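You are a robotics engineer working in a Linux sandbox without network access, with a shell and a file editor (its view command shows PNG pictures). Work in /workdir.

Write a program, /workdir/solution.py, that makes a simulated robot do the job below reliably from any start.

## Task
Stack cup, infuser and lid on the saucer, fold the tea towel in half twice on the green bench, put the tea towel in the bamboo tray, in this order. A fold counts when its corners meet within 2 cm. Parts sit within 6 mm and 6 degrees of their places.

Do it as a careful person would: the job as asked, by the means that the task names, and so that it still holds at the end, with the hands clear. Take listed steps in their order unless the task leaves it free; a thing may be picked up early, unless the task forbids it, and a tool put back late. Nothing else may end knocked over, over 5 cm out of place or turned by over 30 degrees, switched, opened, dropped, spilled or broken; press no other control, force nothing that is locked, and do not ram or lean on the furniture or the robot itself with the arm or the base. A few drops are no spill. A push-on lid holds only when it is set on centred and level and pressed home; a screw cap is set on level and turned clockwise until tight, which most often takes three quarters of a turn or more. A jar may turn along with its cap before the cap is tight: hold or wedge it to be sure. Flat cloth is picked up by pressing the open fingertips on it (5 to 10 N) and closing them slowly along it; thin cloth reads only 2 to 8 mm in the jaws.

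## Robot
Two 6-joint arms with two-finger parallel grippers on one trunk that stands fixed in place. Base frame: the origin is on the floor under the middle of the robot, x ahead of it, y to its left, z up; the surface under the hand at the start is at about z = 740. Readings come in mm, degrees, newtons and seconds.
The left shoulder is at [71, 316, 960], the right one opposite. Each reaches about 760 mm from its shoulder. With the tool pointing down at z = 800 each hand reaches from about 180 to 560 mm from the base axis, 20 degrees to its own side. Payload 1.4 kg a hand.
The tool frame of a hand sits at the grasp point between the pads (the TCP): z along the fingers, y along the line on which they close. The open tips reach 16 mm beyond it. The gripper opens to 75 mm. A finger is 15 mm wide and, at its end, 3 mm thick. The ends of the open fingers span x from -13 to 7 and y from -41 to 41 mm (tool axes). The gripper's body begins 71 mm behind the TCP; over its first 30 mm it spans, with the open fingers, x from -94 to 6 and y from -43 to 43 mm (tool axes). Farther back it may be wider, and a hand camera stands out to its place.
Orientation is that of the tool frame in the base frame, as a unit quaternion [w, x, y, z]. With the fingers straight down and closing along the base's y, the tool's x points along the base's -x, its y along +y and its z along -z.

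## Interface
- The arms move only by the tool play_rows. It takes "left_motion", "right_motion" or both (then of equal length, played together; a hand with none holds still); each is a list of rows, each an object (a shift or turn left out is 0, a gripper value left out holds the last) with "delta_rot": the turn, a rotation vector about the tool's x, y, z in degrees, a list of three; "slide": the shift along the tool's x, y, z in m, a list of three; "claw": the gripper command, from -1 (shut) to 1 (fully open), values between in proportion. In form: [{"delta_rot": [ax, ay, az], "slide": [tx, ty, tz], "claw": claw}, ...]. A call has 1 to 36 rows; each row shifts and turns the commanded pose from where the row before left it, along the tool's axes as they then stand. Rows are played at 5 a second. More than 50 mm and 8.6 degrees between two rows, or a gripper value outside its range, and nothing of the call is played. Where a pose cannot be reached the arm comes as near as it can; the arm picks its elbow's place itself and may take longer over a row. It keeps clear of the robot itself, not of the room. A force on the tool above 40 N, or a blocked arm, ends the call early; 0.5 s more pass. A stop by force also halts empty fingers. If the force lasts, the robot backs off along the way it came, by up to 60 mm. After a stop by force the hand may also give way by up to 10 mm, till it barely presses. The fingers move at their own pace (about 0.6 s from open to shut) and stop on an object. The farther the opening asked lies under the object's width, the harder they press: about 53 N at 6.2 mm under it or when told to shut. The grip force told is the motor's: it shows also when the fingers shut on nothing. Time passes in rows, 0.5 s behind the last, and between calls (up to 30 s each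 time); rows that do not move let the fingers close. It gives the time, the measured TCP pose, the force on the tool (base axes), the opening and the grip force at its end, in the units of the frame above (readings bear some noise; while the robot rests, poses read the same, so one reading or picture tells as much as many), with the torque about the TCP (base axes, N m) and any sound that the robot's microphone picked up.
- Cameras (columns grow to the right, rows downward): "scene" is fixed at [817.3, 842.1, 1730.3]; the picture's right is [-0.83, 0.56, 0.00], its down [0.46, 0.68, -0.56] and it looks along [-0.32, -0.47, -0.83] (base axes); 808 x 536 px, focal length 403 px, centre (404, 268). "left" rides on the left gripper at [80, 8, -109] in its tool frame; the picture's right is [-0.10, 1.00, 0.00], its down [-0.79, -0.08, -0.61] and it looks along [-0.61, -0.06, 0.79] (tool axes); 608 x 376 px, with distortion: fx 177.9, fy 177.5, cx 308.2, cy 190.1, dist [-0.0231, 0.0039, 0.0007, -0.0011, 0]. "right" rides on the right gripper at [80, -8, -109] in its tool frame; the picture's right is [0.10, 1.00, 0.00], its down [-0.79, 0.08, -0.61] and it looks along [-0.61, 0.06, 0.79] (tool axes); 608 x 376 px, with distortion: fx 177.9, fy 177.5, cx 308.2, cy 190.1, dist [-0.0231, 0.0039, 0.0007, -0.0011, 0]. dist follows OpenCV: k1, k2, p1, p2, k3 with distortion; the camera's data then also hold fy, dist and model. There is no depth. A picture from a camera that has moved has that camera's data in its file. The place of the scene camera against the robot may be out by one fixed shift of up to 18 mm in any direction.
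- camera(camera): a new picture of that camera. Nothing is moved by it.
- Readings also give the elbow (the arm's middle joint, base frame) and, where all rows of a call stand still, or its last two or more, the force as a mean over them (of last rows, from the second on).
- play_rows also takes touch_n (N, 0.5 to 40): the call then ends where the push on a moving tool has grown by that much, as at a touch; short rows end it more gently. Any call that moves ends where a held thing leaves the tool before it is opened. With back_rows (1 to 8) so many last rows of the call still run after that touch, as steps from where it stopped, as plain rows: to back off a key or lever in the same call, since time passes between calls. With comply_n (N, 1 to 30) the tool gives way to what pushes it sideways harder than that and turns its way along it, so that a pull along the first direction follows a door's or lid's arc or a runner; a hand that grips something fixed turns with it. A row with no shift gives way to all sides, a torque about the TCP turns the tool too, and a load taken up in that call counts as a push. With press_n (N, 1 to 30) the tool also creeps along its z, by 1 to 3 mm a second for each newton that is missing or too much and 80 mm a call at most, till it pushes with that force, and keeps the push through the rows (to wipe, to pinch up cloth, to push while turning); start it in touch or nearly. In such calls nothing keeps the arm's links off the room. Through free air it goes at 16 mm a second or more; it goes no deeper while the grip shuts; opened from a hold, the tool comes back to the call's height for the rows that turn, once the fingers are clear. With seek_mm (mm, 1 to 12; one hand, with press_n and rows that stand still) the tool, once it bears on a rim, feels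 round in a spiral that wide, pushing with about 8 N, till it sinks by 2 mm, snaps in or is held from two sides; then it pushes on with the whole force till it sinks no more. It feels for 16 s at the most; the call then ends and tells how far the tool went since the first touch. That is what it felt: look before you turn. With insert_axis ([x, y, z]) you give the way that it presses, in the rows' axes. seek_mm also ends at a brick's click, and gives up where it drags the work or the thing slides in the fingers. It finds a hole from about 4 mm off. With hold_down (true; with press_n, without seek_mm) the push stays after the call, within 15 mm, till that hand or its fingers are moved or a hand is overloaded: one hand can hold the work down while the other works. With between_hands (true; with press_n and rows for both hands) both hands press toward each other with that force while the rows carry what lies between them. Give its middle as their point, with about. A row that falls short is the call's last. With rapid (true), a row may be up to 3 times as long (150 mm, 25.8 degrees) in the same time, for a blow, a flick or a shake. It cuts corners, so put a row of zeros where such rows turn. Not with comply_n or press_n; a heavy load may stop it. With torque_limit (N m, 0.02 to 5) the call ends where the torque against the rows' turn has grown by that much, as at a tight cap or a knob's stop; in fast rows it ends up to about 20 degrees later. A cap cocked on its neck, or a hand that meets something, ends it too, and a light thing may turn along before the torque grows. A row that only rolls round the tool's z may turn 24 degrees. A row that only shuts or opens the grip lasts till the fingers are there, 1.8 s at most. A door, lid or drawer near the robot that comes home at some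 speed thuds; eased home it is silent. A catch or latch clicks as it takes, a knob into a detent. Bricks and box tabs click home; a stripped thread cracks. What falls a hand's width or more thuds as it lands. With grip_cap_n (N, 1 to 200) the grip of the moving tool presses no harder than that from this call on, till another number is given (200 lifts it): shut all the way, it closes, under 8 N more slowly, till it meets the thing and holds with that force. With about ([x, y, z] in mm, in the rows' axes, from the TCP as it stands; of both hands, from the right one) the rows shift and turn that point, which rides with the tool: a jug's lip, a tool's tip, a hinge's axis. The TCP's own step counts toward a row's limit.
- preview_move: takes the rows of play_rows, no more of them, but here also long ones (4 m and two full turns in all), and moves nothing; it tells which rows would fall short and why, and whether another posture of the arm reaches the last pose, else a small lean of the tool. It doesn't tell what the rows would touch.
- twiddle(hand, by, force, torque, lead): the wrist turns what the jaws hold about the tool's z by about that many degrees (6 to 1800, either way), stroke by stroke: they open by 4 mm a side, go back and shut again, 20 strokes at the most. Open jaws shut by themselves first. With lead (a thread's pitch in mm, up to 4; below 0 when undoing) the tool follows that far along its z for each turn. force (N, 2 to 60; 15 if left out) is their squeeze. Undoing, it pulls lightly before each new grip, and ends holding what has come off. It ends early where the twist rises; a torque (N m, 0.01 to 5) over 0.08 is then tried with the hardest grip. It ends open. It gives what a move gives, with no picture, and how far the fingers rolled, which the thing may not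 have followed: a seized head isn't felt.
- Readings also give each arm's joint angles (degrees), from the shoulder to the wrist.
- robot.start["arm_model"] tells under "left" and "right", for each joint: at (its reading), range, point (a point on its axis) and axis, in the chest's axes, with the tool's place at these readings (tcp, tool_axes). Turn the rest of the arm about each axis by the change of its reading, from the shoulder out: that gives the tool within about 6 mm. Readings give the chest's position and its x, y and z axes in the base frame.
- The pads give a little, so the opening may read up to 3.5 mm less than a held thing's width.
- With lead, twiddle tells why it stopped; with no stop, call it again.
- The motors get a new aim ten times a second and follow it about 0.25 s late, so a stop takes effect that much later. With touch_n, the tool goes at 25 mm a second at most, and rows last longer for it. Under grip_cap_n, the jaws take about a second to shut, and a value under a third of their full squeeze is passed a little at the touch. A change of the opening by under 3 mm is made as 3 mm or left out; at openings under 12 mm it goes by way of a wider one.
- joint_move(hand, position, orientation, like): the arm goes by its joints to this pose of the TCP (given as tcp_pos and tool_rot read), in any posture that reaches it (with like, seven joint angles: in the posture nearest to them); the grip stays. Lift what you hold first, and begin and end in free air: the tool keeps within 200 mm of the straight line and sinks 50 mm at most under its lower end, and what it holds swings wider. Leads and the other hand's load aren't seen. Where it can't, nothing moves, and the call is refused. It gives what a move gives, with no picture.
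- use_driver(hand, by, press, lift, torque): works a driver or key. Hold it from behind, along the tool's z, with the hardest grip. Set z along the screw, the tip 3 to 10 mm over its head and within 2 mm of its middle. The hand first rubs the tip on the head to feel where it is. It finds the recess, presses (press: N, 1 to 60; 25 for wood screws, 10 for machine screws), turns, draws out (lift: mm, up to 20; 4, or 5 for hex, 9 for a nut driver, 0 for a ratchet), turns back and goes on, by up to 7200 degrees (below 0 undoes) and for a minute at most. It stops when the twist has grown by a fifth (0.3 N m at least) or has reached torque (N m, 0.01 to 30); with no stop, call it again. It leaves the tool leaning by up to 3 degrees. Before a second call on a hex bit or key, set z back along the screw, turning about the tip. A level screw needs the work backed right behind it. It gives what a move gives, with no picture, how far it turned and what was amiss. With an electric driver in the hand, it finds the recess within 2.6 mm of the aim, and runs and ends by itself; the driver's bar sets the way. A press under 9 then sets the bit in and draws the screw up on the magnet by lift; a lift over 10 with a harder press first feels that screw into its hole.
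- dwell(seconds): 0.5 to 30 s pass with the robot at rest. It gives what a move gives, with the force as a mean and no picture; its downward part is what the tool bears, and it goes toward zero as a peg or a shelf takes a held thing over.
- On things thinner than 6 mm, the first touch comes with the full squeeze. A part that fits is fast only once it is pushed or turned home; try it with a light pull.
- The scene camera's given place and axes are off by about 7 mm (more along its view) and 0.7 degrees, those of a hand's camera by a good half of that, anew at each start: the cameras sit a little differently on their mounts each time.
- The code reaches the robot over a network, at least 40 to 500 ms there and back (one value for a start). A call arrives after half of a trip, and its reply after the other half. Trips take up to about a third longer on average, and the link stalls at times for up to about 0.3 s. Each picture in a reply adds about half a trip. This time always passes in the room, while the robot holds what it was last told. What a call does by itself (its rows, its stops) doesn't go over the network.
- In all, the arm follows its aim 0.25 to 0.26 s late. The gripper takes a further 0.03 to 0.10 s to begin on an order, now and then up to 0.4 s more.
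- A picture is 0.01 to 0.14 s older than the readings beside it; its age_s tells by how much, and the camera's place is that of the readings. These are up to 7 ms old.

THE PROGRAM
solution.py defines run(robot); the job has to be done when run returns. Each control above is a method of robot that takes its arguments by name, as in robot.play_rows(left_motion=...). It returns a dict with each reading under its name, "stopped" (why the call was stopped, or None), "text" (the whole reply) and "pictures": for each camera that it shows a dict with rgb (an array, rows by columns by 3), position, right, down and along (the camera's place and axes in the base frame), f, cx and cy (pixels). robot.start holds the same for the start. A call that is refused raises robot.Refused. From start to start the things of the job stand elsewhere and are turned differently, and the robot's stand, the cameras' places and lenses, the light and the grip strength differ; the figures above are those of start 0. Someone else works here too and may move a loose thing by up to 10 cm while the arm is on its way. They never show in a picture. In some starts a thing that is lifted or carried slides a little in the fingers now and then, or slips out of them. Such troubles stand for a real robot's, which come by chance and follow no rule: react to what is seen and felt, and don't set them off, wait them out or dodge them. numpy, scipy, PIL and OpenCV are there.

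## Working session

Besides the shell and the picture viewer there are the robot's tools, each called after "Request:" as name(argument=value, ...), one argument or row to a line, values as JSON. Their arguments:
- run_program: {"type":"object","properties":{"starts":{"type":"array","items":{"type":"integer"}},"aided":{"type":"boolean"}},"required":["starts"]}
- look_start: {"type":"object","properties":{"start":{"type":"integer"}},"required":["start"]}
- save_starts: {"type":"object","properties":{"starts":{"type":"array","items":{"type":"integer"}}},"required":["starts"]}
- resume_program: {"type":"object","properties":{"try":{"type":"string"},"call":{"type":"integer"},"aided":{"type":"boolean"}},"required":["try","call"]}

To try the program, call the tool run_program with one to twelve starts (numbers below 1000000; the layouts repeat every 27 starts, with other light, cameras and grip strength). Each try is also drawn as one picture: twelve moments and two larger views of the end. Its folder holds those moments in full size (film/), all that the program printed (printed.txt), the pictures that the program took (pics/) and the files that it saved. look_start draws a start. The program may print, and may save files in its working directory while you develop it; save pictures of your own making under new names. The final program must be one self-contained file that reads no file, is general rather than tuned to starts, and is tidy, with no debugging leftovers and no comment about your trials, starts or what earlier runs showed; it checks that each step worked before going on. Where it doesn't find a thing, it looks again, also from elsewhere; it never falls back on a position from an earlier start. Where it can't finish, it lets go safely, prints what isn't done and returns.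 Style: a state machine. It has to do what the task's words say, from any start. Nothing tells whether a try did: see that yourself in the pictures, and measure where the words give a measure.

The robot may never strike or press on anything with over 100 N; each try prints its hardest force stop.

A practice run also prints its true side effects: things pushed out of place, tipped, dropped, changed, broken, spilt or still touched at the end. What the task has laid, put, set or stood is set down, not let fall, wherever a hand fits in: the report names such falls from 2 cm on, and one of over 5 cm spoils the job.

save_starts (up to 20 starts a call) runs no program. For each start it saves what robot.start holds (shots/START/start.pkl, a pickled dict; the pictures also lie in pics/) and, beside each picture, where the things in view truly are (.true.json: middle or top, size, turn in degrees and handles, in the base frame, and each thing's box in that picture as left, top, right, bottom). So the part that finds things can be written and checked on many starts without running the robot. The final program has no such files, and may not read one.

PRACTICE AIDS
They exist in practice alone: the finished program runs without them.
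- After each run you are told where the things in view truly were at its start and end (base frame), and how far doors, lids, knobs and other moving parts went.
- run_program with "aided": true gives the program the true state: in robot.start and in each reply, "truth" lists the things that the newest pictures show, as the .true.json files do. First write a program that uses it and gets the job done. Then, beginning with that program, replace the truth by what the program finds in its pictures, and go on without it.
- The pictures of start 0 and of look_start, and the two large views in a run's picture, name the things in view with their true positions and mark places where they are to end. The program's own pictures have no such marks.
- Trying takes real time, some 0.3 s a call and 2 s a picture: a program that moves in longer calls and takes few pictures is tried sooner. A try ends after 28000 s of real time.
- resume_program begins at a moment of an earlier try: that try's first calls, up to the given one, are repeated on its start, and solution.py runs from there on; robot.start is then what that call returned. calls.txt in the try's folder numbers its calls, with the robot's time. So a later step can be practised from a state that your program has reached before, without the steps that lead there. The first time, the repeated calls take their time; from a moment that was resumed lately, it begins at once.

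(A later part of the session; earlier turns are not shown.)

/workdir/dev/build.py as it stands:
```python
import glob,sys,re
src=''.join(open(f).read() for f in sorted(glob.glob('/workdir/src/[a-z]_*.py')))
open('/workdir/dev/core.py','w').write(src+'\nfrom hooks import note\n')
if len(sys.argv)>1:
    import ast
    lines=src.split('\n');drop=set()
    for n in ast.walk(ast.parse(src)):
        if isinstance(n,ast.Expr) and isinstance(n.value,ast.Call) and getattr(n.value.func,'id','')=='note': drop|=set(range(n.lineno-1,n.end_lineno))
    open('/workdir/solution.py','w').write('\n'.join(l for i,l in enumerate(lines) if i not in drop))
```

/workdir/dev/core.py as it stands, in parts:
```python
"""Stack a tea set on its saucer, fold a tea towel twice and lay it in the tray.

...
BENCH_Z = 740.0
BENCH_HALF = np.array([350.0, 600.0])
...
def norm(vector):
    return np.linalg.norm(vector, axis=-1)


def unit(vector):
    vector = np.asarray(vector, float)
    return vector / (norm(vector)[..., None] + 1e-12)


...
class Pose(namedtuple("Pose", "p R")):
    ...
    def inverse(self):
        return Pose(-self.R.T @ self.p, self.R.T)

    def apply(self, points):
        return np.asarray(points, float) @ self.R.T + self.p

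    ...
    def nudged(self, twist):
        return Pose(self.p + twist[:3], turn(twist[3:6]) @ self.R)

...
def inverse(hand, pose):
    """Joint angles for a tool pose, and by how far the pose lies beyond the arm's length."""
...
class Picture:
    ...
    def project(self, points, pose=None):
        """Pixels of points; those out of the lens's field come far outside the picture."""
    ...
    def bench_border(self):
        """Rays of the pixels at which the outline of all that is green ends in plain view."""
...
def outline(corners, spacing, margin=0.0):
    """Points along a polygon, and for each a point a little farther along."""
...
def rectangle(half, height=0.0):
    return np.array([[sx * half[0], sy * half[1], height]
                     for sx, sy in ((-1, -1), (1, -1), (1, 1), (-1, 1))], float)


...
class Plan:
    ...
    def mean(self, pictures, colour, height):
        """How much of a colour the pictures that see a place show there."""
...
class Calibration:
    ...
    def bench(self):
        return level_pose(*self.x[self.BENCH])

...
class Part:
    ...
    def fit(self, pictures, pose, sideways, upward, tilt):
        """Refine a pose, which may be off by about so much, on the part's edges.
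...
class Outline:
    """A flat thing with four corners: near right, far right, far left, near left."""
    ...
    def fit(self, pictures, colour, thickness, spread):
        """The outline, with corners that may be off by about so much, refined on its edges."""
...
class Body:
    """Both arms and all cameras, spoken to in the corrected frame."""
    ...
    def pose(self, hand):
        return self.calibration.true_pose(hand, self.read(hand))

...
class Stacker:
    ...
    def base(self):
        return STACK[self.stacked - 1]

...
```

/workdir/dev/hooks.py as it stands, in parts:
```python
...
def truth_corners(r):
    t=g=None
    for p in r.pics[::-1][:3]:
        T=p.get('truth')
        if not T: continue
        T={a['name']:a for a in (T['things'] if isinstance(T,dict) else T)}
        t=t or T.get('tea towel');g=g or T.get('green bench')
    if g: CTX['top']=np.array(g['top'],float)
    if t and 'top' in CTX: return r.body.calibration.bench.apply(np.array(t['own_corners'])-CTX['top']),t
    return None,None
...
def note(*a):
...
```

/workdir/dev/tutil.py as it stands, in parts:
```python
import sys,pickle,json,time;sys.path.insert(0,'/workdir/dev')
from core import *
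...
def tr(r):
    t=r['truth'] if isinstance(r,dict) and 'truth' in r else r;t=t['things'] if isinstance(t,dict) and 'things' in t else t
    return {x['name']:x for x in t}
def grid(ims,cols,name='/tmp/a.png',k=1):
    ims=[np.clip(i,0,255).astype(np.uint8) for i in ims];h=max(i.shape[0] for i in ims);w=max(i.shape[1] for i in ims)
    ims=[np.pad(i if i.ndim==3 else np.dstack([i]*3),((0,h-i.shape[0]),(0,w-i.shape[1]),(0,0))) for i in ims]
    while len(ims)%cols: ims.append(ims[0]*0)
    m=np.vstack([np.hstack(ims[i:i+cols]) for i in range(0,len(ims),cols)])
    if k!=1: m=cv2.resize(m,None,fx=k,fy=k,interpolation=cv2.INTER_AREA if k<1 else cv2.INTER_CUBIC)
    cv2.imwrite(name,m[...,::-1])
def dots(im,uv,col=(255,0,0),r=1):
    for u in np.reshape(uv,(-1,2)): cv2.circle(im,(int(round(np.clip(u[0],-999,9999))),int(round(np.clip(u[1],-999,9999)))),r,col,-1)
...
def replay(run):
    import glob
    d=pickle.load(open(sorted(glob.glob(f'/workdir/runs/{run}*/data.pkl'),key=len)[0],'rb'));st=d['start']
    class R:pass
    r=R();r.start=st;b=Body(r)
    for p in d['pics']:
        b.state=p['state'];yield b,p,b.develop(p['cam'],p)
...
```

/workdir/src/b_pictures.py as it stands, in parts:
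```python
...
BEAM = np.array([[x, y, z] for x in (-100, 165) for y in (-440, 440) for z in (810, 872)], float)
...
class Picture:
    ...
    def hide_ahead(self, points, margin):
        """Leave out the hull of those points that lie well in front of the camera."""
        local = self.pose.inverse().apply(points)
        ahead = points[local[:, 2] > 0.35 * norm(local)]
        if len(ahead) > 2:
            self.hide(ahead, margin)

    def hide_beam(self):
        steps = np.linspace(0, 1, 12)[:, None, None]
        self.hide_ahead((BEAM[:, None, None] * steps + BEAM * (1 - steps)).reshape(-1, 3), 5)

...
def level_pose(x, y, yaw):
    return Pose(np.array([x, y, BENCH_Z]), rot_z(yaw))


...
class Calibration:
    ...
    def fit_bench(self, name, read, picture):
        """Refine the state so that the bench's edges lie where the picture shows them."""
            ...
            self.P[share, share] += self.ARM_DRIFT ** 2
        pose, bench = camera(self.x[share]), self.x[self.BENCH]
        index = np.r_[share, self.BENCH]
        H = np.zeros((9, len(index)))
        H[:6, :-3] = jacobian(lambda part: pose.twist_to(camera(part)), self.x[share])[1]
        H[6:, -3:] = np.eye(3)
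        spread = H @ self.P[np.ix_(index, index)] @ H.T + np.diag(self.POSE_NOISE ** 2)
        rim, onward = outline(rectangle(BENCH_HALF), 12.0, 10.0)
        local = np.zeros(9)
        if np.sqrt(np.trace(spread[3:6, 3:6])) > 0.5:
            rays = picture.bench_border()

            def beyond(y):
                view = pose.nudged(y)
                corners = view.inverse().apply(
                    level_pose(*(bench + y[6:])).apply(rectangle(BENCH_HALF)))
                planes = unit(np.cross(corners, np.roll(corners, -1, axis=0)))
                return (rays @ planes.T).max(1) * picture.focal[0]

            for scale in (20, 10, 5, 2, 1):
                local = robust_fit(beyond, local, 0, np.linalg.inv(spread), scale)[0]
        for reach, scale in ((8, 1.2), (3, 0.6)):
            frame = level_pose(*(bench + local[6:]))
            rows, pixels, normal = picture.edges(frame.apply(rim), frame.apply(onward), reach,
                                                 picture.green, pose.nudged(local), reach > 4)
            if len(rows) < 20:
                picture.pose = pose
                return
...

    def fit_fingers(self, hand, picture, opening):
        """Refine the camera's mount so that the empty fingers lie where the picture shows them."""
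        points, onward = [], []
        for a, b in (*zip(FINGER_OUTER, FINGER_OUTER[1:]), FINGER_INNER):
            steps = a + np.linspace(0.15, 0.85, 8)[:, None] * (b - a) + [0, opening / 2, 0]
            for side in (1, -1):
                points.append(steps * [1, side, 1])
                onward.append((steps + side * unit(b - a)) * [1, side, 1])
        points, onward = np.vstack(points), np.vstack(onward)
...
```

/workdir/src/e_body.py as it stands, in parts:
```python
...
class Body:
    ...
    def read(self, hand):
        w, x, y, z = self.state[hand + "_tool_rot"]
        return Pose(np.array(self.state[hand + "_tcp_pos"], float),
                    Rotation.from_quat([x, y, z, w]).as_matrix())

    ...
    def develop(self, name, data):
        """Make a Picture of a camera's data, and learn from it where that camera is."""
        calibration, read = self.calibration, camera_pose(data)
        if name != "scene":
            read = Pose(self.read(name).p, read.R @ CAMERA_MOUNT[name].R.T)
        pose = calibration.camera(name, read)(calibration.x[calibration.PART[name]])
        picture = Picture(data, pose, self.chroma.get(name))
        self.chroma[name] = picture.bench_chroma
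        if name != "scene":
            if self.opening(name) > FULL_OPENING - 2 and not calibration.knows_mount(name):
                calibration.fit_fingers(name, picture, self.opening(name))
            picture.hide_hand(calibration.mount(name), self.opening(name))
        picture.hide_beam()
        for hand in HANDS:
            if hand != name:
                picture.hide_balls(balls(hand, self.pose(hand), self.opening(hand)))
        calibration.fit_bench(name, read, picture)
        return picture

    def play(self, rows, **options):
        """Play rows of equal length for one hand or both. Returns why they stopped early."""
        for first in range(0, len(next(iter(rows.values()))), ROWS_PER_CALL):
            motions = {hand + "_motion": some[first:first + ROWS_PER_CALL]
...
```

View /tmp/a.png

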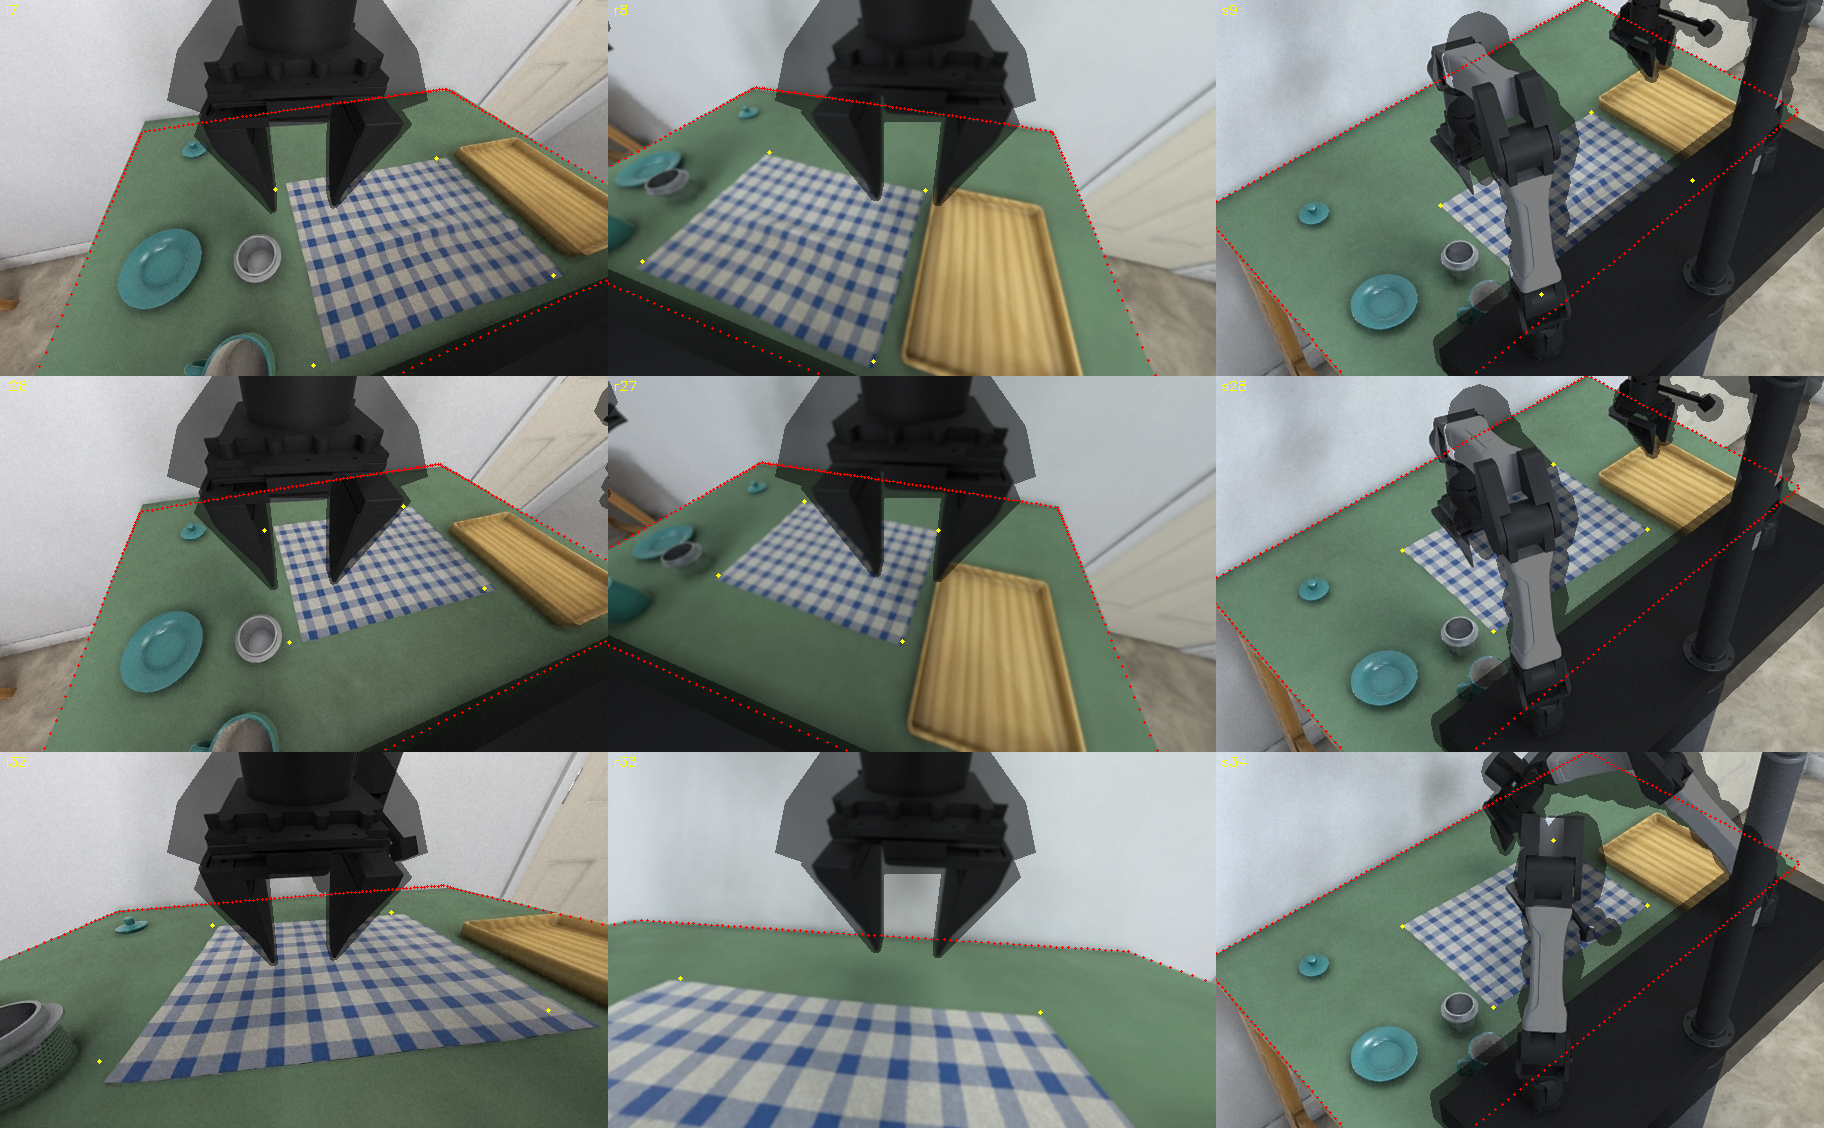

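```bash
cd /workdir; cat > /tmp/cal0.py <<'E'
import sys,glob;sys.path.insert(0,'/workdir/dev')
from tutil import *
import core
ims=[];dev=Body.develop
def d2(b,name,data):
    P=dev(b,name,data)
    im=np.clip(P.rgb*1.2,0,255).astype(np.uint8).copy();im[P.clear<0.5]//=2
    B=b.calibration.bench;dots(im,P.project(outline(B.apply(rectangle(BENCH_HALF)),15.)[0]),(255,0,0),1)
    g=np.dstack([P.green*255]*3).astype(np.uint8)
    print(name,b.calibration.x[b.calibration.PART[name]].round(1),b.calibration.x[48:].round(1))
    if name=='left': ims.extend([im[::-1,::-1],g[::-1,::-1]])
    return P
Body.develop=d2
for b,p,P in replay(sys.argv[1]):
    if p['call']>=7: break
grid(ims,2)
E
python3 /tmp/cal0.py 145_start163; sed -n '1,/^class Plan/p' src/b_pictures.py
```

```text
scene [ -1.6  -1.3 -23.1   0.2  -0.7  -0.2] [492.2 -34.7   0.6]
left [ 0.2 -0.7 -0.6  3.6  0.8  0.4  0.  -0.   0.4  0.5  1.1 -7.   7.7  0.1 -1.1  1.7  2.8 -3.6 -0.1 -0.2 -0. ] [493.8 -19.9   0.8]
right [ 1.3  0.5  0.1  1.1  1.7 -4.4  0.1  0.   0.4  0.6 -4.9 18.8  0.6 -0.  -1.1  6.7 -0.6 -0.4  0.  -0.1 -0. ] [493.4 -36.6   0.5]
left [  0.7  -0.6  -0.5   3.5   0.8   0.5   0.   -0.    0.4   0.5   1.5 -18.8   7.3   0.   -1.1   1.9   2.8  -3.1   0.   -0.3  -0.1] [493.3 -36.4   0.5]
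right [ 1.2  1.  -0.   1.   1.7 -4.4  0.1  0.   0.4  0.6 -5.9 16.   2.1  0.2 -1.4  6.7 -0.9  0.3 -0.1 -0.1 -0. ] [493.3 -34.6   0.5]
left [  0.4   0.4  -1.    3.   -0.5   0.1   0.1  -0.    0.4   0.5   0.2 -13.4   9.6   0.9  -0.9   1.6   2.5  -3.6  -0.2  -0.1  -0.1] [494.  -35.9   0.4]


# ---------------------------------------------------------------------------- pictures

BEAM = np.array([[x, y, z] for x in (-100, 165) for y in (-440, 440) for z in (810, 872)], float)
FINGER_OUTER = np.array([[5.5, 21.7, -41.1], [5.5, 8.3, -9.1], [5.5, 3.0, 16.0], [5.5, 0.8, 16.0]])
FINGER_INNER = np.array([[-12.5, 0.0, 8.9], [-36.5, 0.0, -31.1]])
FINGER_HULL = np.array([[6, 0, 16], [6, 4, 16], [-9, 0, 16], [6, 0, -64], [6, 30, -60],
                        [-58, 0, -64], [-58, 30, -64]], float)
HAND_IN_PICTURE = np.array([[225, 376], [190, 325], [180, 275], [240, 254], [380, 254],
                            [440, 275], [430, 325], [395, 376]], np.int32)
FAINT = 0.7
ANY_EDGE = 0.3
CIRCLE = np.array([towards(angle) for angle in range(0, 360, 5)])


def lattice(limits, step):
    """The points of a regular grid that reaches so far to all sides of the origin."""
    axes = [np.arange(-(limit // step), limit // step + 1) * step for limit in limits]
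    return np.stack(np.meshgrid(*axes), -1).reshape(-1, len(axes))


def ramp(values, low, high):
    return np.clip((values - low) / (high - low), 0, 1)


def sample(image, pixels, outside=0.0):
    """Bilinear values of a float image at an array of pixel positions."""
    flat = pixels.reshape(-1, pixels.shape[-2], 2).astype(np.float32)
    values = cv2.remap(image, flat, None, cv2.INTER_LINEAR, borderValue=(outside,) * 3)
    return values.reshape(pixels.shape[:-1] + image.shape[2:])


def greenest(chroma):
    """The greenest of the colours that fill a good part of a picture."""
    counts, cool, dull = np.histogram2d(*chroma.T, bins=80, range=[(-0.6, 1.0)] * 2)
    counts = cv2.boxFilter(counts, -1, (5, 5), normalize=False)
    peaks = (counts == cv2.dilate(counts, np.ones((7, 7)))) & (counts > 0.04 * len(chroma))
    rows, columns = np.nonzero(peaks | (counts == counts.max()))
    best = np.argmax(cool[rows] + dull[columns])
    return np.array([cool[rows[best]], dull[columns[best]]]) + 0.01


class Picture:
    """A picture with its lens, its camera's pose and maps of the colours that matter."""

    def __init__(self, data, pose, bench_chroma=None):
        self.pose = pose
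        self.focal = np.array([data["f"], data.get("fy", data["f"])])
        self.centre = np.array([data["cx"], data["cy"]]) - 0.5
        self.dist = np.array(data.get("dist", np.zeros(5)), float)
        self.rgb = np.asarray(data["rgb"], np.float32)
        self.clear = np.ones(self.rgb.shape[:2], np.float32)
        self.smooth = cv2.GaussianBlur(self.rgb, (0, 0), 0.7)
        self.grain = 1.0 + np.median(norm(self.smooth[2::3, ::3] - self.smooth[:-2:3, ::3]))
        level = np.log(self.smooth + 4)
        chroma = level[..., 1:2] - level[..., ::2]
        some, light = chroma[::3, ::3].reshape(-1, 2), level[::3, ::3].mean(-1).ravel()
        self.bench_chroma = greenest(some) if bench_chroma is None else bench_chroma
        self.bench_light = np.median(light)
        for radius in (0.09, 0.06):
            near = norm(some - self.bench_chroma) < radius
            if near.sum() > 300:
                self.bench_chroma = np.median(some[near], axis=0)
                self.bench_light = np.median(light[near])
        cool, dull = np.moveaxis(chroma - self.bench_chroma.astype(np.float32), -1, 0)
        self.dark = np.float32(self.bench_light) - level.mean(-1)
        self.green = ramp(np.hypot(cool, dull), 0.17, 0.09)
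        self.foreign = 1 - self.green
        self.teal = ramp(cool, -0.06, 0.06) * ramp(dull, -0.07, -0.14) * ramp(dull, -0.40, -0.32)
        self.grey = ramp(np.hypot(cool + 0.2, dull + 0.2), 0.19, 0.11)
        self.warm = ramp(cool, -0.06, -0.14)
        self.blue = ramp(dull, -0.29, -0.37)
        self.wood = ramp(cool, -0.15, -0.25) * ramp(dull, 0.0, 0.1)
        self.cloth = self.foreign * (1 - self.wood) * np.maximum(self.blue, ramp(dull, -0.02, -0.08))

    def project(self, points, pose=None):
        """Pixels of points; those out of the lens's field come far outside the picture."""
        pose = self.pose if pose is None else pose
        local = (np.asarray(points, float) - pose.p) @ pose.R
        depth = np.maximum(local[..., 2], 1e-3)
        x, y = local[..., 0] / depth, local[..., 1] / depth
        r2 = np.minimum(x * x + y * y, 9.0)
        k1, k2, p1, p2, k3 = self.dist
        gain = 1 + r2 * (k1 + r2 * (k2 + r2 * k3))
        x, y = np.clip(x, -9, 9), np.clip(y, -9, 9)
        bent = np.stack([x * gain + 2 * p1 * x * y + p2 * (r2 + 2 * x * x),
                         y * gain + 2 * p2 * x * y + p1 * (r2 + 2 * y * y)], -1)
        return bent * self.focal + self.centre

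    def rays(self, pixels):
        """Unit directions of pixels, in the camera's axes."""
        bent = (np.asarray(pixels, float) - self.centre) / self.focal
        flat = cv2.undistortPoints(bent[:, None], np.eye(3), self.dist)[:, 0]
        return unit(np.c_[flat, np.ones(len(flat))])

    def bench_border(self):
        """Rays of the pixels at which the outline of all that is green ends in plain view."""
        green = (cv2.GaussianBlur(self.green * self.clear, (0, 0), 1.0) > 0.5).astype(np.uint8)
        count, labels, stats, _ = cv2.connectedComponentsWithStats(green)
        large = stats[:, cv2.CC_STAT_AREA] > 0.04 * green.sum()
        large[0] = False
        contours = cv2.findContours(large[labels].astype(np.uint8), cv2.RETR_EXTERNAL,
                                    cv2.CHAIN_APPROX_NONE)[0]
        if not contours:
            return np.zeros((0, 3))
        pixels = np.vstack(contours)[::3, 0]
        rays = self.rays(pixels)
        flat = (rays[:, :2] / rays[:, 2:] * self.focal).astype(np.float32)
        hull = cv2.convexHull(flat)
        outermost = np.array([cv2.pointPolygonTest(hull, p, True) < 3 for p in flat.tolist()])
        inner = cv2.erode(self.clear, np.ones((7, 7)), borderValue=0)
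        return rays[outermost & (inner[pixels[:, 1], pixels[:, 0]] > 0)]

    def sees(self, points):
        return sample(self.clear, self.project(points))

    def hide(self, points, margin=0, pose=None):
        """Leave out what lies behind the convex hull of these points."""
        hull = cv2.convexHull(np.round(self.project(points, pose)).astype(np.int32))
        cv2.fillConvexPoly(self.clear, hull, 0.0)
        if margin:
            cv2.polylines(self.clear, [hull], True, 0.0, 2 * margin)

    def hide_balls(self, some):
        for *centre, radius in some:
            ray = centre - self.pose.p
            if ray @ self.pose.R[:, 2] > max(0.3 * norm(ray), radius):
                across = unit(np.cross(ray, self.pose.R[:, 1]))
                plane = np.array([across, np.cross(unit(ray), across)])
                self.hide(centre + (radius + 6) * CIRCLE[::6, :2] @ plane)

    def hide_ahead(self, points, margin):
        """Leave out the hull of those points that lie well in front of the camera."""
        local = self.pose.inverse().apply(points)
        ahead = points[local[:, 2] > 0.35 * norm(local)]
        if len(ahead) > 2:
            self.hide(ahead, margin)

    def hide_beam(self):
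        steps = np.linspace(0, 1, 12)[:, None, None]
        self.hide_ahead((BEAM[:, None, None] * steps + BEAM * (1 - steps)).reshape(-1, 3), 5)

    def hide_hand(self, mount, opening):
        cv2.fillPoly(self.clear, [HAND_IN_PICTURE], 0.0)
        for side in (1, -1):
            self.hide((FINGER_HULL + [0, opening / 2, 0]) * [1, side, 1], 2, mount)

    def across(self, points, onward, pose=None):
        """The pixels of points on a line, and its normals there: to the right of its way."""
        pixels = self.project(points, pose)
        return pixels, unit(self.project(onward, pose) - pixels)[:, ::-1] * [-1, 1]

    def edginess(self, pixels, normal, inside):
        """How much pixels lie on an edge across these normals, with one kind of pixel behind it."""
        change = sample(self.smooth, pixels + normal) - sample(self.smooth, pixels - normal)
        step = sample(inside, pixels - 1.5 * normal) - sample(inside, pixels + 1.5 * normal)
        return np.sqrt(norm(change)) * (ANY_EDGE + np.clip(step, 0, 1)) * sample(self.clear, pixels)

    def edges(self, points, onward, reach, inside, pose=None, outermost=False, strict=True):
        """Look across a predicted line for edges with one kind of pixel on their left; unless
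        strict, others will do too. onward holds points a little farther along the line.

        Returns which points found their edge, the edges' pixels and the line's normals."""
        pixels, normal = self.across(points, onward, pose)
        along = normal[:, ::-1] * [1, -1]
        offsets = np.arange(-2 * reach - 10, 2 * reach + 11) / 2
        lines = pixels[:, None] + offsets[None, :, None] * normal[:, None]

        def band(image):
            return sum(sample(image, lines + k * along[:, None]) for k in (-1, 0, 1)) / 3

        slope = norm(gaussian_filter1d(band(self.rgb), 1.4, axis=1, order=1))
        share = uniform_filter1d(band(inside), 3, axis=1)
        step = np.clip(np.roll(share, 4, axis=1) - np.roll(share, -4, axis=1), 0, 1)
        valid = (slope >= np.roll(slope, 1, axis=1)) & (slope > np.roll(slope, -1, axis=1))
        valid &= (abs(offsets) <= reach) & (slope > 1)
        valid &= uniform_filter1d(band(self.clear), 13 if strict else 7, axis=1) > 0.99
        valid &= (step > 0.4) | (not strict) & (slope > FAINT * self.grain)
        score = valid * np.sqrt(slope) * (ANY_EDGE + step)
        score *= np.exp(offsets / 6 if outermost else -0.5 * (offsets / reach) ** 2)
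        rows = np.flatnonzero(valid.any(1))
        best = score[rows].argmax(1)
        a, b, c = (slope[rows, best + k] for k in (-1, 0, 1))
        found = offsets[best] + 0.25 * (a - c) / (a - 2 * b + c - 1e-9)
        return rows, pixels[rows] + found[:, None] * normal[rows], normal[rows]


def outline(corners, spacing, margin=0.0):
    """Points along a polygon, and for each a point a little farther along."""
    points, onward = [], []
    for a, b in zip(corners, np.roll(corners, -1, axis=0)):
        steps = np.arange(margin + spacing / 2, norm(b - a) - margin, spacing)[:, None]
        points.append(a + steps * unit(b - a))
        onward.append(a + (steps + 1) * unit(b - a))
    return np.vstack(points), np.vstack(onward)


def rectangle(half, height=0.0):
    return np.array([[sx * half[0], sy * half[1], height]
                     for sx, sy in ((-1, -1), (1, -1), (1, 1), (-1, 1))], float)


def level_pose(x, y, yaw):
    return Pose(np.array([x, y, BENCH_Z]), rot_z(yaw))


class Plan:
```

View /tmp/a.png

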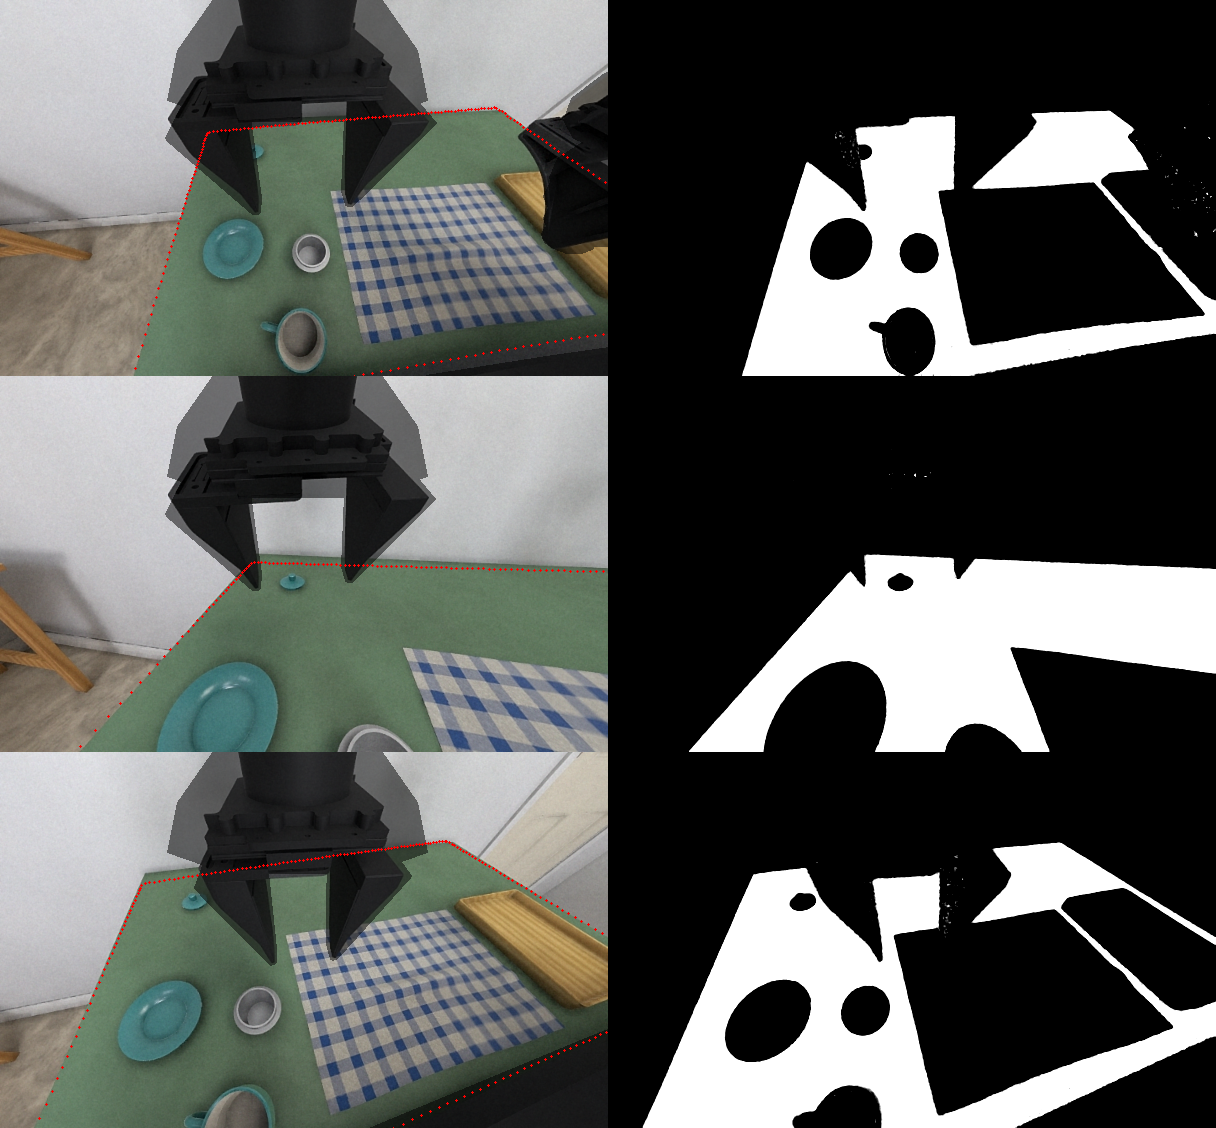

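```bash
cd /workdir; nproc; cat > /tmp/out.py <<'E'
import sys,glob;sys.path.insert(0,'/workdir/dev')
from tutil import *
from multiprocessing import Pool
cv2.setNumThreads(1)
def one(d):
    run=d.split('/')[-1];o=[];E=[];top=None
    for b,p,P in replay(run):
        T=tr(p['truth']) if p['truth'] else {}
        if 'green bench' in T: top=np.array(T['green bench']['top'],float)
        if p['call']>int(sys.argv[2]): break
        rays=P.bench_border();c=P.pose.inverse().apply(b.calibration.bench.apply(rectangle(BENCH_HALF)))
        e=(rays@unit(np.cross(c,np.roll(c,-1,axis=0))).T).max(1)*P.focal[0] if len(rays) else np.zeros(0)
        n=(e>3).sum()
        if n>3: o.append(f"{p['cam'][0]}{p['call']}:{n}/{len(e)}")
        if p['tag']=='state' and p['call']<36 and p['cam']!='scene' and top is not None and 'tea towel' in T:
            C=b.calibration.bench.apply(np.array(T['tea towel']['own_corners'])-top);C[:,2]=740
            if norm(C[0]-C[3])>440: f=Outline(C).fit([P],'cloth',1.,10.);E.append(p['cam'][0]+'%.0f'%norm(f.middle-C.mean(0)))
    return run,' '.join(o),' '.join(E)
R=sum((sorted(glob.glob(f'/workdir/runs/{r}_*')) for r in sys.argv[1].split(',')),[])
with Pool(4) as p:
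    for r in p.imap(one,R): print(*r,sep=' | ')
E
OMP_NUM_THREADS=1 OPENBLAS_NUM_THREADS=1 timeout 500 python3 /tmp/out.py 144,139 200
```

```text
2
144_start162 |  | l1 r2 l1 r2 l1 r1
144_start163 | l3:64/157 l7:19/159 l26:17/157 | l13 r7 l12 r6 l23 r5
144_start166 | l65:9/67 l69:8/63 l73:11/65 l77:10/64 l81:9/63 l85:8/61 l89:11/65 | l1 r1 l1 r2 l2 r1
144_start170 | l41:5/73 r42:10/82 l58:9/113 r59:12/76 l62:9/114 r63:12/76 l66:8/112 r67:13/76 l70:8/103 r71:11/78 l74:10/97 r75:9/83 l78:10/100 r79:10/80 l82:9/100 r83:10/79 | l2 r1 l2 r3 l1 r1
144_start171 | r43:7/95 | l1 r9 l3 r8 l1 r7
144_start172 | r22:4/127 | l1 r1 l1 r1
144_start175 | r43:14/115 | l2 r2 l1 r1 l2 r0
144_start180 | r41:10/92 | l1 r1 l1 r3 l2 r1
144_start181 |  | l1 r1 l0 r1 l2 r0
144_start183 |  | l2 r1 l2 r1
144_start185 | l42:17/277 | l2 r1 l1 r0 l2 r1
144_start188 |  | l1 r2 l0 r1 l1 r1
139_start135 | r132:6/85 | l1 r2 l1 r1 l1 r1
139_start136 |  | l7 r7 l7 r6 l5 r5
139_start137 | r43:10/112 | l1 r1 l0 r2 l2 r1
139_start140 | r43:12/87 | l1 r2 l1 r2 l1 r1
139_start143 | r43:9/81 l59:6/119 r60:9/68 l63:4/117 r64:8/67 l67:6/114 r68:11/68 l71:6/114 r72:8/74 l75:5/115 r76:8/69 l79:5/116 r80:8/74 l83:4/116 r84:6/74 l87:6/115 r88:4/68 l91:5/116 r92:10/73 l95:5/120 r96:9/70 | l1 r1 l0 r2 l1 r0
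139_start144 |  | l0 r9 l2 r7 l1 r4
139_start145 | r43:6/120 | l1 r2 l1 r3 l1 r1
139_start148 | r43:13/130 | l2 r1 l1 r1 l2 r1
139_start152 |  | l1 r1 l0 r2 l1 r0
139_start154 |  | l2 r1 l0 r2 l1 r1
139_start158 | l42:100/274 r43:4/126 | l1 r1 l1 r2 l2 r1
139_start160 |  | l1 r1 l1 r1 l3 r1
```

```bash
cd /workdir; python3 - <<'E'
p='src/b_pictures.py';s=open(p).read()
s=s.replace('''    def hide_beam(self):
        steps = np.linspace(0, 1, 12)[:, None, None]
        self.hide_ahead((BEAM[:, None, None] * steps + BEAM * (1 - steps)).reshape(-1, 3), 5)
''','''    def hide_beam(self, margin=5):
        steps = np.linspace(0, 1, 12)[:, None, None]
        self.hide_ahead((BEAM[:, None, None] * steps + BEAM * (1 - steps)).reshape(-1, 3), margin)
''')
s=s.replace('''        local = np.zeros(9)
        if np.sqrt(np.trace(spread[3:6, 3:6])) > 0.5:
            rays = picture.bench_border()

            def beyond(y):
                view = pose.nudged(y)
                corners = view.inverse().apply(
                    level_pose(*(bench + y[6:])).apply(rectangle(BENCH_HALF)))
                planes = unit(np.cross(corners, np.roll(corners, -1, axis=0)))
                return (rays @ planes.T).max(1) * picture.focal[0]

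''','''        local, doubt = np.zeros(9), np.sqrt(np.trace(spread[3:6, 3:6]))
        if doubt > 0.5:
            picture.hide_beam(5 + int(6 * doubt))
            rays = picture.bench_border()

            def beyond(y):
                return picture.focal[0] * off_bench(rays, pose.nudged(y), level_pose(*(bench + y[6:])))

''')
s=s.replace('''class Plan:''','''def off_bench(rays, view, bench):
    """By what angle, in radians, a camera's rays pass outside the bench."""
    corners = view.inverse().apply(bench.apply(rectangle(BENCH_HALF)))
    return (rays @ unit(np.cross(corners, np.roll(corners, -1, axis=0))).T).max(1)


class Plan:''')
s=s.replace('''    def fit_fingers(self''','''    def belied_by(self, picture):
        """Whether a picture from well above shows the bench where it should not be."""
        outside = picture.focal[0] * off_bench(picture.bench_border(), picture.pose, self.bench) > 3
        return picture.pose.p[2] > BENCH_Z + 250 and outside.sum() > 14

    def forget(self, hand):
        """Drop what was learnt about an arm's joints and base."""
        index = self.PART[hand][:15]
        self.P[index] = self.P[:, index] = 0
        self.x[index], self.P[index, index] = self.ARM_MEAN[:15], self.ARM_SPREAD[:15] ** 2

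    def fit_fingers(self''')
open(p,'w').write(s)
p='src/e_body.py';s=open(p).read()
s=s.replace('''        calibration.fit_bench(name, read, picture)
''','''        calibration.fit_bench(name, read, picture)
        if name != "scene" and calibration.belied_by(picture):
            note("forget", name)
            calibration.forget(name)
            calibration.fit_bench(name, read, picture)
''')
open(p,'w').write(s)
E
python3 dev/build.py; sed -i 's/^cv2.setNumThreads(1)/cv2.setNumThreads(1);import core;core.note=lambda *a:print(a)/; s/Pool(4)/Pool(2)/' /tmp/out.py; OMP_NUM_THREADS=1 OPENBLAS_NUM_THREADS=1 timeout 500 python3 /tmp/out.py 144,139,138 36
```

```text
('forget', 'left')
144_start162 |  | l1 r2 l1 r2 l1 r1
144_start163 |  | l1 r2 l2 r3 l1 r1
144_start166 |  | l1 r1 l1 r2 l2 r1
144_start170 |  | l2 r1 l2 r3 l1 r1
144_start171 |  | l0 r1 l3 r0 l1 r1
144_start172 | r22:4/127 | l1 r1 l1 r1
144_start175 |  | l2 r2 l1 r1 l2 r0
144_start180 |  | l1 r1 l1 r3 l2 r1
144_start181 |  | l1 r1 l0 r1 l2 r0
144_start183 |  | l2 r1 l2 r1
144_start185 |  | l2 r1 l1 r0 l2 r1
144_start188 |  | l1 r2 l0 r1 l1 r1
139_start135 |  | l1 r2 l1 r1 l1 r1
139_start136 |  | l2 r2 l1 r3 l1 r1
139_start137 |  | l1 r1 l0 r2 l2 r1
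139_start140 |  | l1 r2 l1 r2 l1 r1
139_start143 |  | l1 r1 l0 r2 l1 r1
139_start144 |  | l1 r1 l1 r2 l1 r1
139_start145 |  | l1 r2 l1 r3 l1 r1
139_start148 |  | l2 r1 l1 r1 l2 r1
139_start152 |  | l0 r1 l1 r2 l2 r0
139_start154 |  | l2 r1 l0 r2 l1 r1
139_start158 |  | l1 r1 l1 r2 l2 r1
139_start160 |  | l1 r1 l1 r1 l3 r0
138_start108 |  | l0 r2 l1 r1 l1 r1
138_start111 | r24:9/67 l36:4/60 | l1 r1 l2 r1
138_start114 |  | l2 r1 l1 r2 l2 r2
138_start117 |  | l1 r1 l1 r2 l1 r1
138_start121 |  | l2 r1 l0 r2 l2 r0
138_start122 |  | l2 r1 l1 r2 l1 r1
138_start130 |  | l2 r1 l1 r1
138_start131 |  | l1 r1 l1 r2 l2 r1
```

```bash
cd /workdir; for s in 183 185; do grep -E " towel | tray |lined|turn " runs/144_start$s/notes.txt | tail -9 | cut -c1-110; done; for s in 162 166 170 171 172 181 188; do grep -E " towel | tray " runs/144_start$s/notes.txt | tail -2 | cut -c1-70 | tr '\n' ' '; echo; done;  for s in 162 166 170 171 172 181 183 185 188; do grep -E "FOUND [12]" runs/144_start$s/notes.txt | grep -o "d\[.*w\[[0-9,]*\]" | tr '\n' ' '; grep -E "lined| turn " runs/144_start$s/notes.txt | cut -d' ' -f3- | tail -2 | tr '\n' ' '; grep -c " corner" runs/144_start$s/notes.txt; done; python3 - <<'E'
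import sys,glob;sys.path.insert(0,'/workdir/dev')
from tutil import *
ims=[]
for s in (185,166,162,188):
    d=pickle.load(open(f'/workdir/runs/144_start{s}/data.pkl','rb'))
    for p in d['pics'][-3:]:
        im=np.array(p['rgb']);im=im[::-1,::-1] if p['cam']!='scene' else im[80:456,100:708];ims.append(im*1.2)
grid(ims,3,k=0.8)
E
```

```text
[126 160] lined 295.85 124.86 -177.00
[127 160] turn 87.06 0 0 50 20 [439.4,-204.7,740.0]
[132 167] towel [390,-60] yaw 2.9 d[164,161] w[224,228] || GAP 18.9 [[-12,3,-2],[2,4,2],[6,-4,0],[4,-2,-2]] at
[146 187] tray [440,-473] yaw 0.1 d[297,296] w[222,223]
[146 187] towel [434,-216] yaw 0.0 d[232,223] w[173,180] || GAP 18.5 [[-4,-11,-2],[-3,2,2],[5,5,0],[3,3,-2]] a
[147 187] lined 57.80 4.51 -91.40
[152 192] towel [432,-214] yaw 0.2 d[230,226] w[176,185] || GAP 18.5 [[-4,-11,-2],[-3,2,2],[5,5,0],[3,3,-2]] a
[177 228] tray [440,-473] yaw 0.1 d[297,296] w[223,223]
[177 228] towel [445,-480] yaw 0.1 d[233,233] w[138,144] || GAP 9.7 [[-2,-5,-2],[-4,2,2],[4,2,0],[2,2,0]] at [
[125 157] lined 279.71 145.91 176.95
[126 157] turn 93.19 0 80 50 20 [497.1,-173.4,740.0]
[131 165] towel [428,-139] yaw -4.3 d[164,162] w[218,207] || GAP 17.8 [[-9,5,-1],[2,2,3],[5,-6,0],[3,-1,-1]] a
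[145 188] tray [497,-525] yaw 0.2 d[298,297] w[221,226]
[145 188] towel [492,-189] yaw -6.0 d[228,208] w[177,178] || GAP 17.1 [[-4,-9,-1],[-3,1,3],[6,5,0],[0,3,-1]] a
[146 188] lined 136.79 16.99 -94.93
[151 193] towel [492,-185] yaw -6.0 d[230,208] w[184,184] || GAP 17.1 [[-4,-9,-1],[-3,1,3],[6,5,0],[0,3,-1]] a
[174 227] tray [497,-524] yaw 0.0 d[298,298] w[223,223]
[174 227] towel [508,-549] yaw -9.8 d[219,219] w[150,205] || GAP 12.9 [[-3,-6,-2],[-3,-2,2],[5,4,0],[1,4,-2]] 
[193 224] tray [448,-320] yaw 0.2 d[292,299] w[223,225] [193 224] towel [447,-324] yaw 2.7 d[228,225] w[147,144] || GAP 14.6 [ 
[180 232] tray [393,-569] yaw 0.2 d[299,299] w[222,222] [180 232] towel [383,-585] yaw -1.3 d[205,227] w[135,148] || GAP 11.9  
[172 206] tray [388,-421] yaw -0.1 d[299,299] w[223,224] [172 206] towel [396,-431] yaw -2.3 d[233,229] w[147,154] || GAP 9.4 [ 
[166 220] tray [346,-371] yaw -0.3 d[299,298] w[224,223] [166 220] towel [347,-384] yaw 0.5 d[242,234] w[149,157] || GAP 13.9 [ 
[144 138] tray [446,-370] yaw 0.0 d[299,299] w[224,225] [144 138] towel [447,-383] yaw 3.2 d[210,223] w[158,144] || GAP 13.0 [ 
[169 161] tray [396,-417] yaw 0.1 d[299,298] w[223,225] [169 161] towel [406,-430] yaw 0.6 d[239,229] w[156,149] || GAP 10.2 [ 
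[194 172] tray [339,-468] yaw 0.4 d[298,300] w[223,222] [194 172] towel [345,-480] yaw -1.0 d[236,244] w[135,157] || GAP 12.2  
d[319,317] w[227,222] d[156,151] w[227,240] d[225,228] w[171,169] turn 85.64 0 0 50 20 [445.5,-49.7,740.0] lined 58.91 7.88 -93.01 6
d[318,317] w[229,235] d[161,149] w[225,245] d[229,223] w[157,164] turn 91.52 0 80 50 20 [390.6,-219.4,740.0] lined 156.36 -0.65 -94.80 1
d[318,316] w[228,233] d[158,156] w[225,232] d[227,227] w[159,161] turn 89.88 0 0 50 20 [388.8,-150.3,740.0] lined 74.28 2.46 -94.94 1
d[325,324] w[229,231] d[166,159] w[226,232] d[232,233] w[156,158] turn 90.34 20 0 50 5 [367.1,-101.0,740.0] lined 80.13 -13.33 -99.27 1
d[317,317] w[229,230] d[158,153] w[225,232] d[222,225] w[158,160] turn 88.50 0 0 50 20 [446.8,-100.5,740.0] lined 74.34 10.52 -96.03 1
d[320,317] w[227,230] d[159,154] w[225,232] d[226,225] w[157,159] turn 89.04 0 0 50 20 [396.0,-145.8,740.0] lined 77.60 3.02 -94.49 1
d[322,319] w[226,228] d[158,157] w[228,230] d[232,223] w[173,180] turn 87.06 0 0 50 20 [439.4,-204.7,740.0] lined 57.80 4.51 -91.40 6
d[319,322] w[224,221] d[160,158] w[231,212] d[228,208] w[177,178] turn 93.19 0 80 50 20 [497.1,-173.4,740.0] lined 136.79 16.99 -94.93 3
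d[318,320] w[226,229] d[160,160] w[226,234] d[229,231] w[160,155] turn 88.98 40 0 50 5 [376.5,-197.8,740.0] lined 79.09 -44.50 -90.26 4
```

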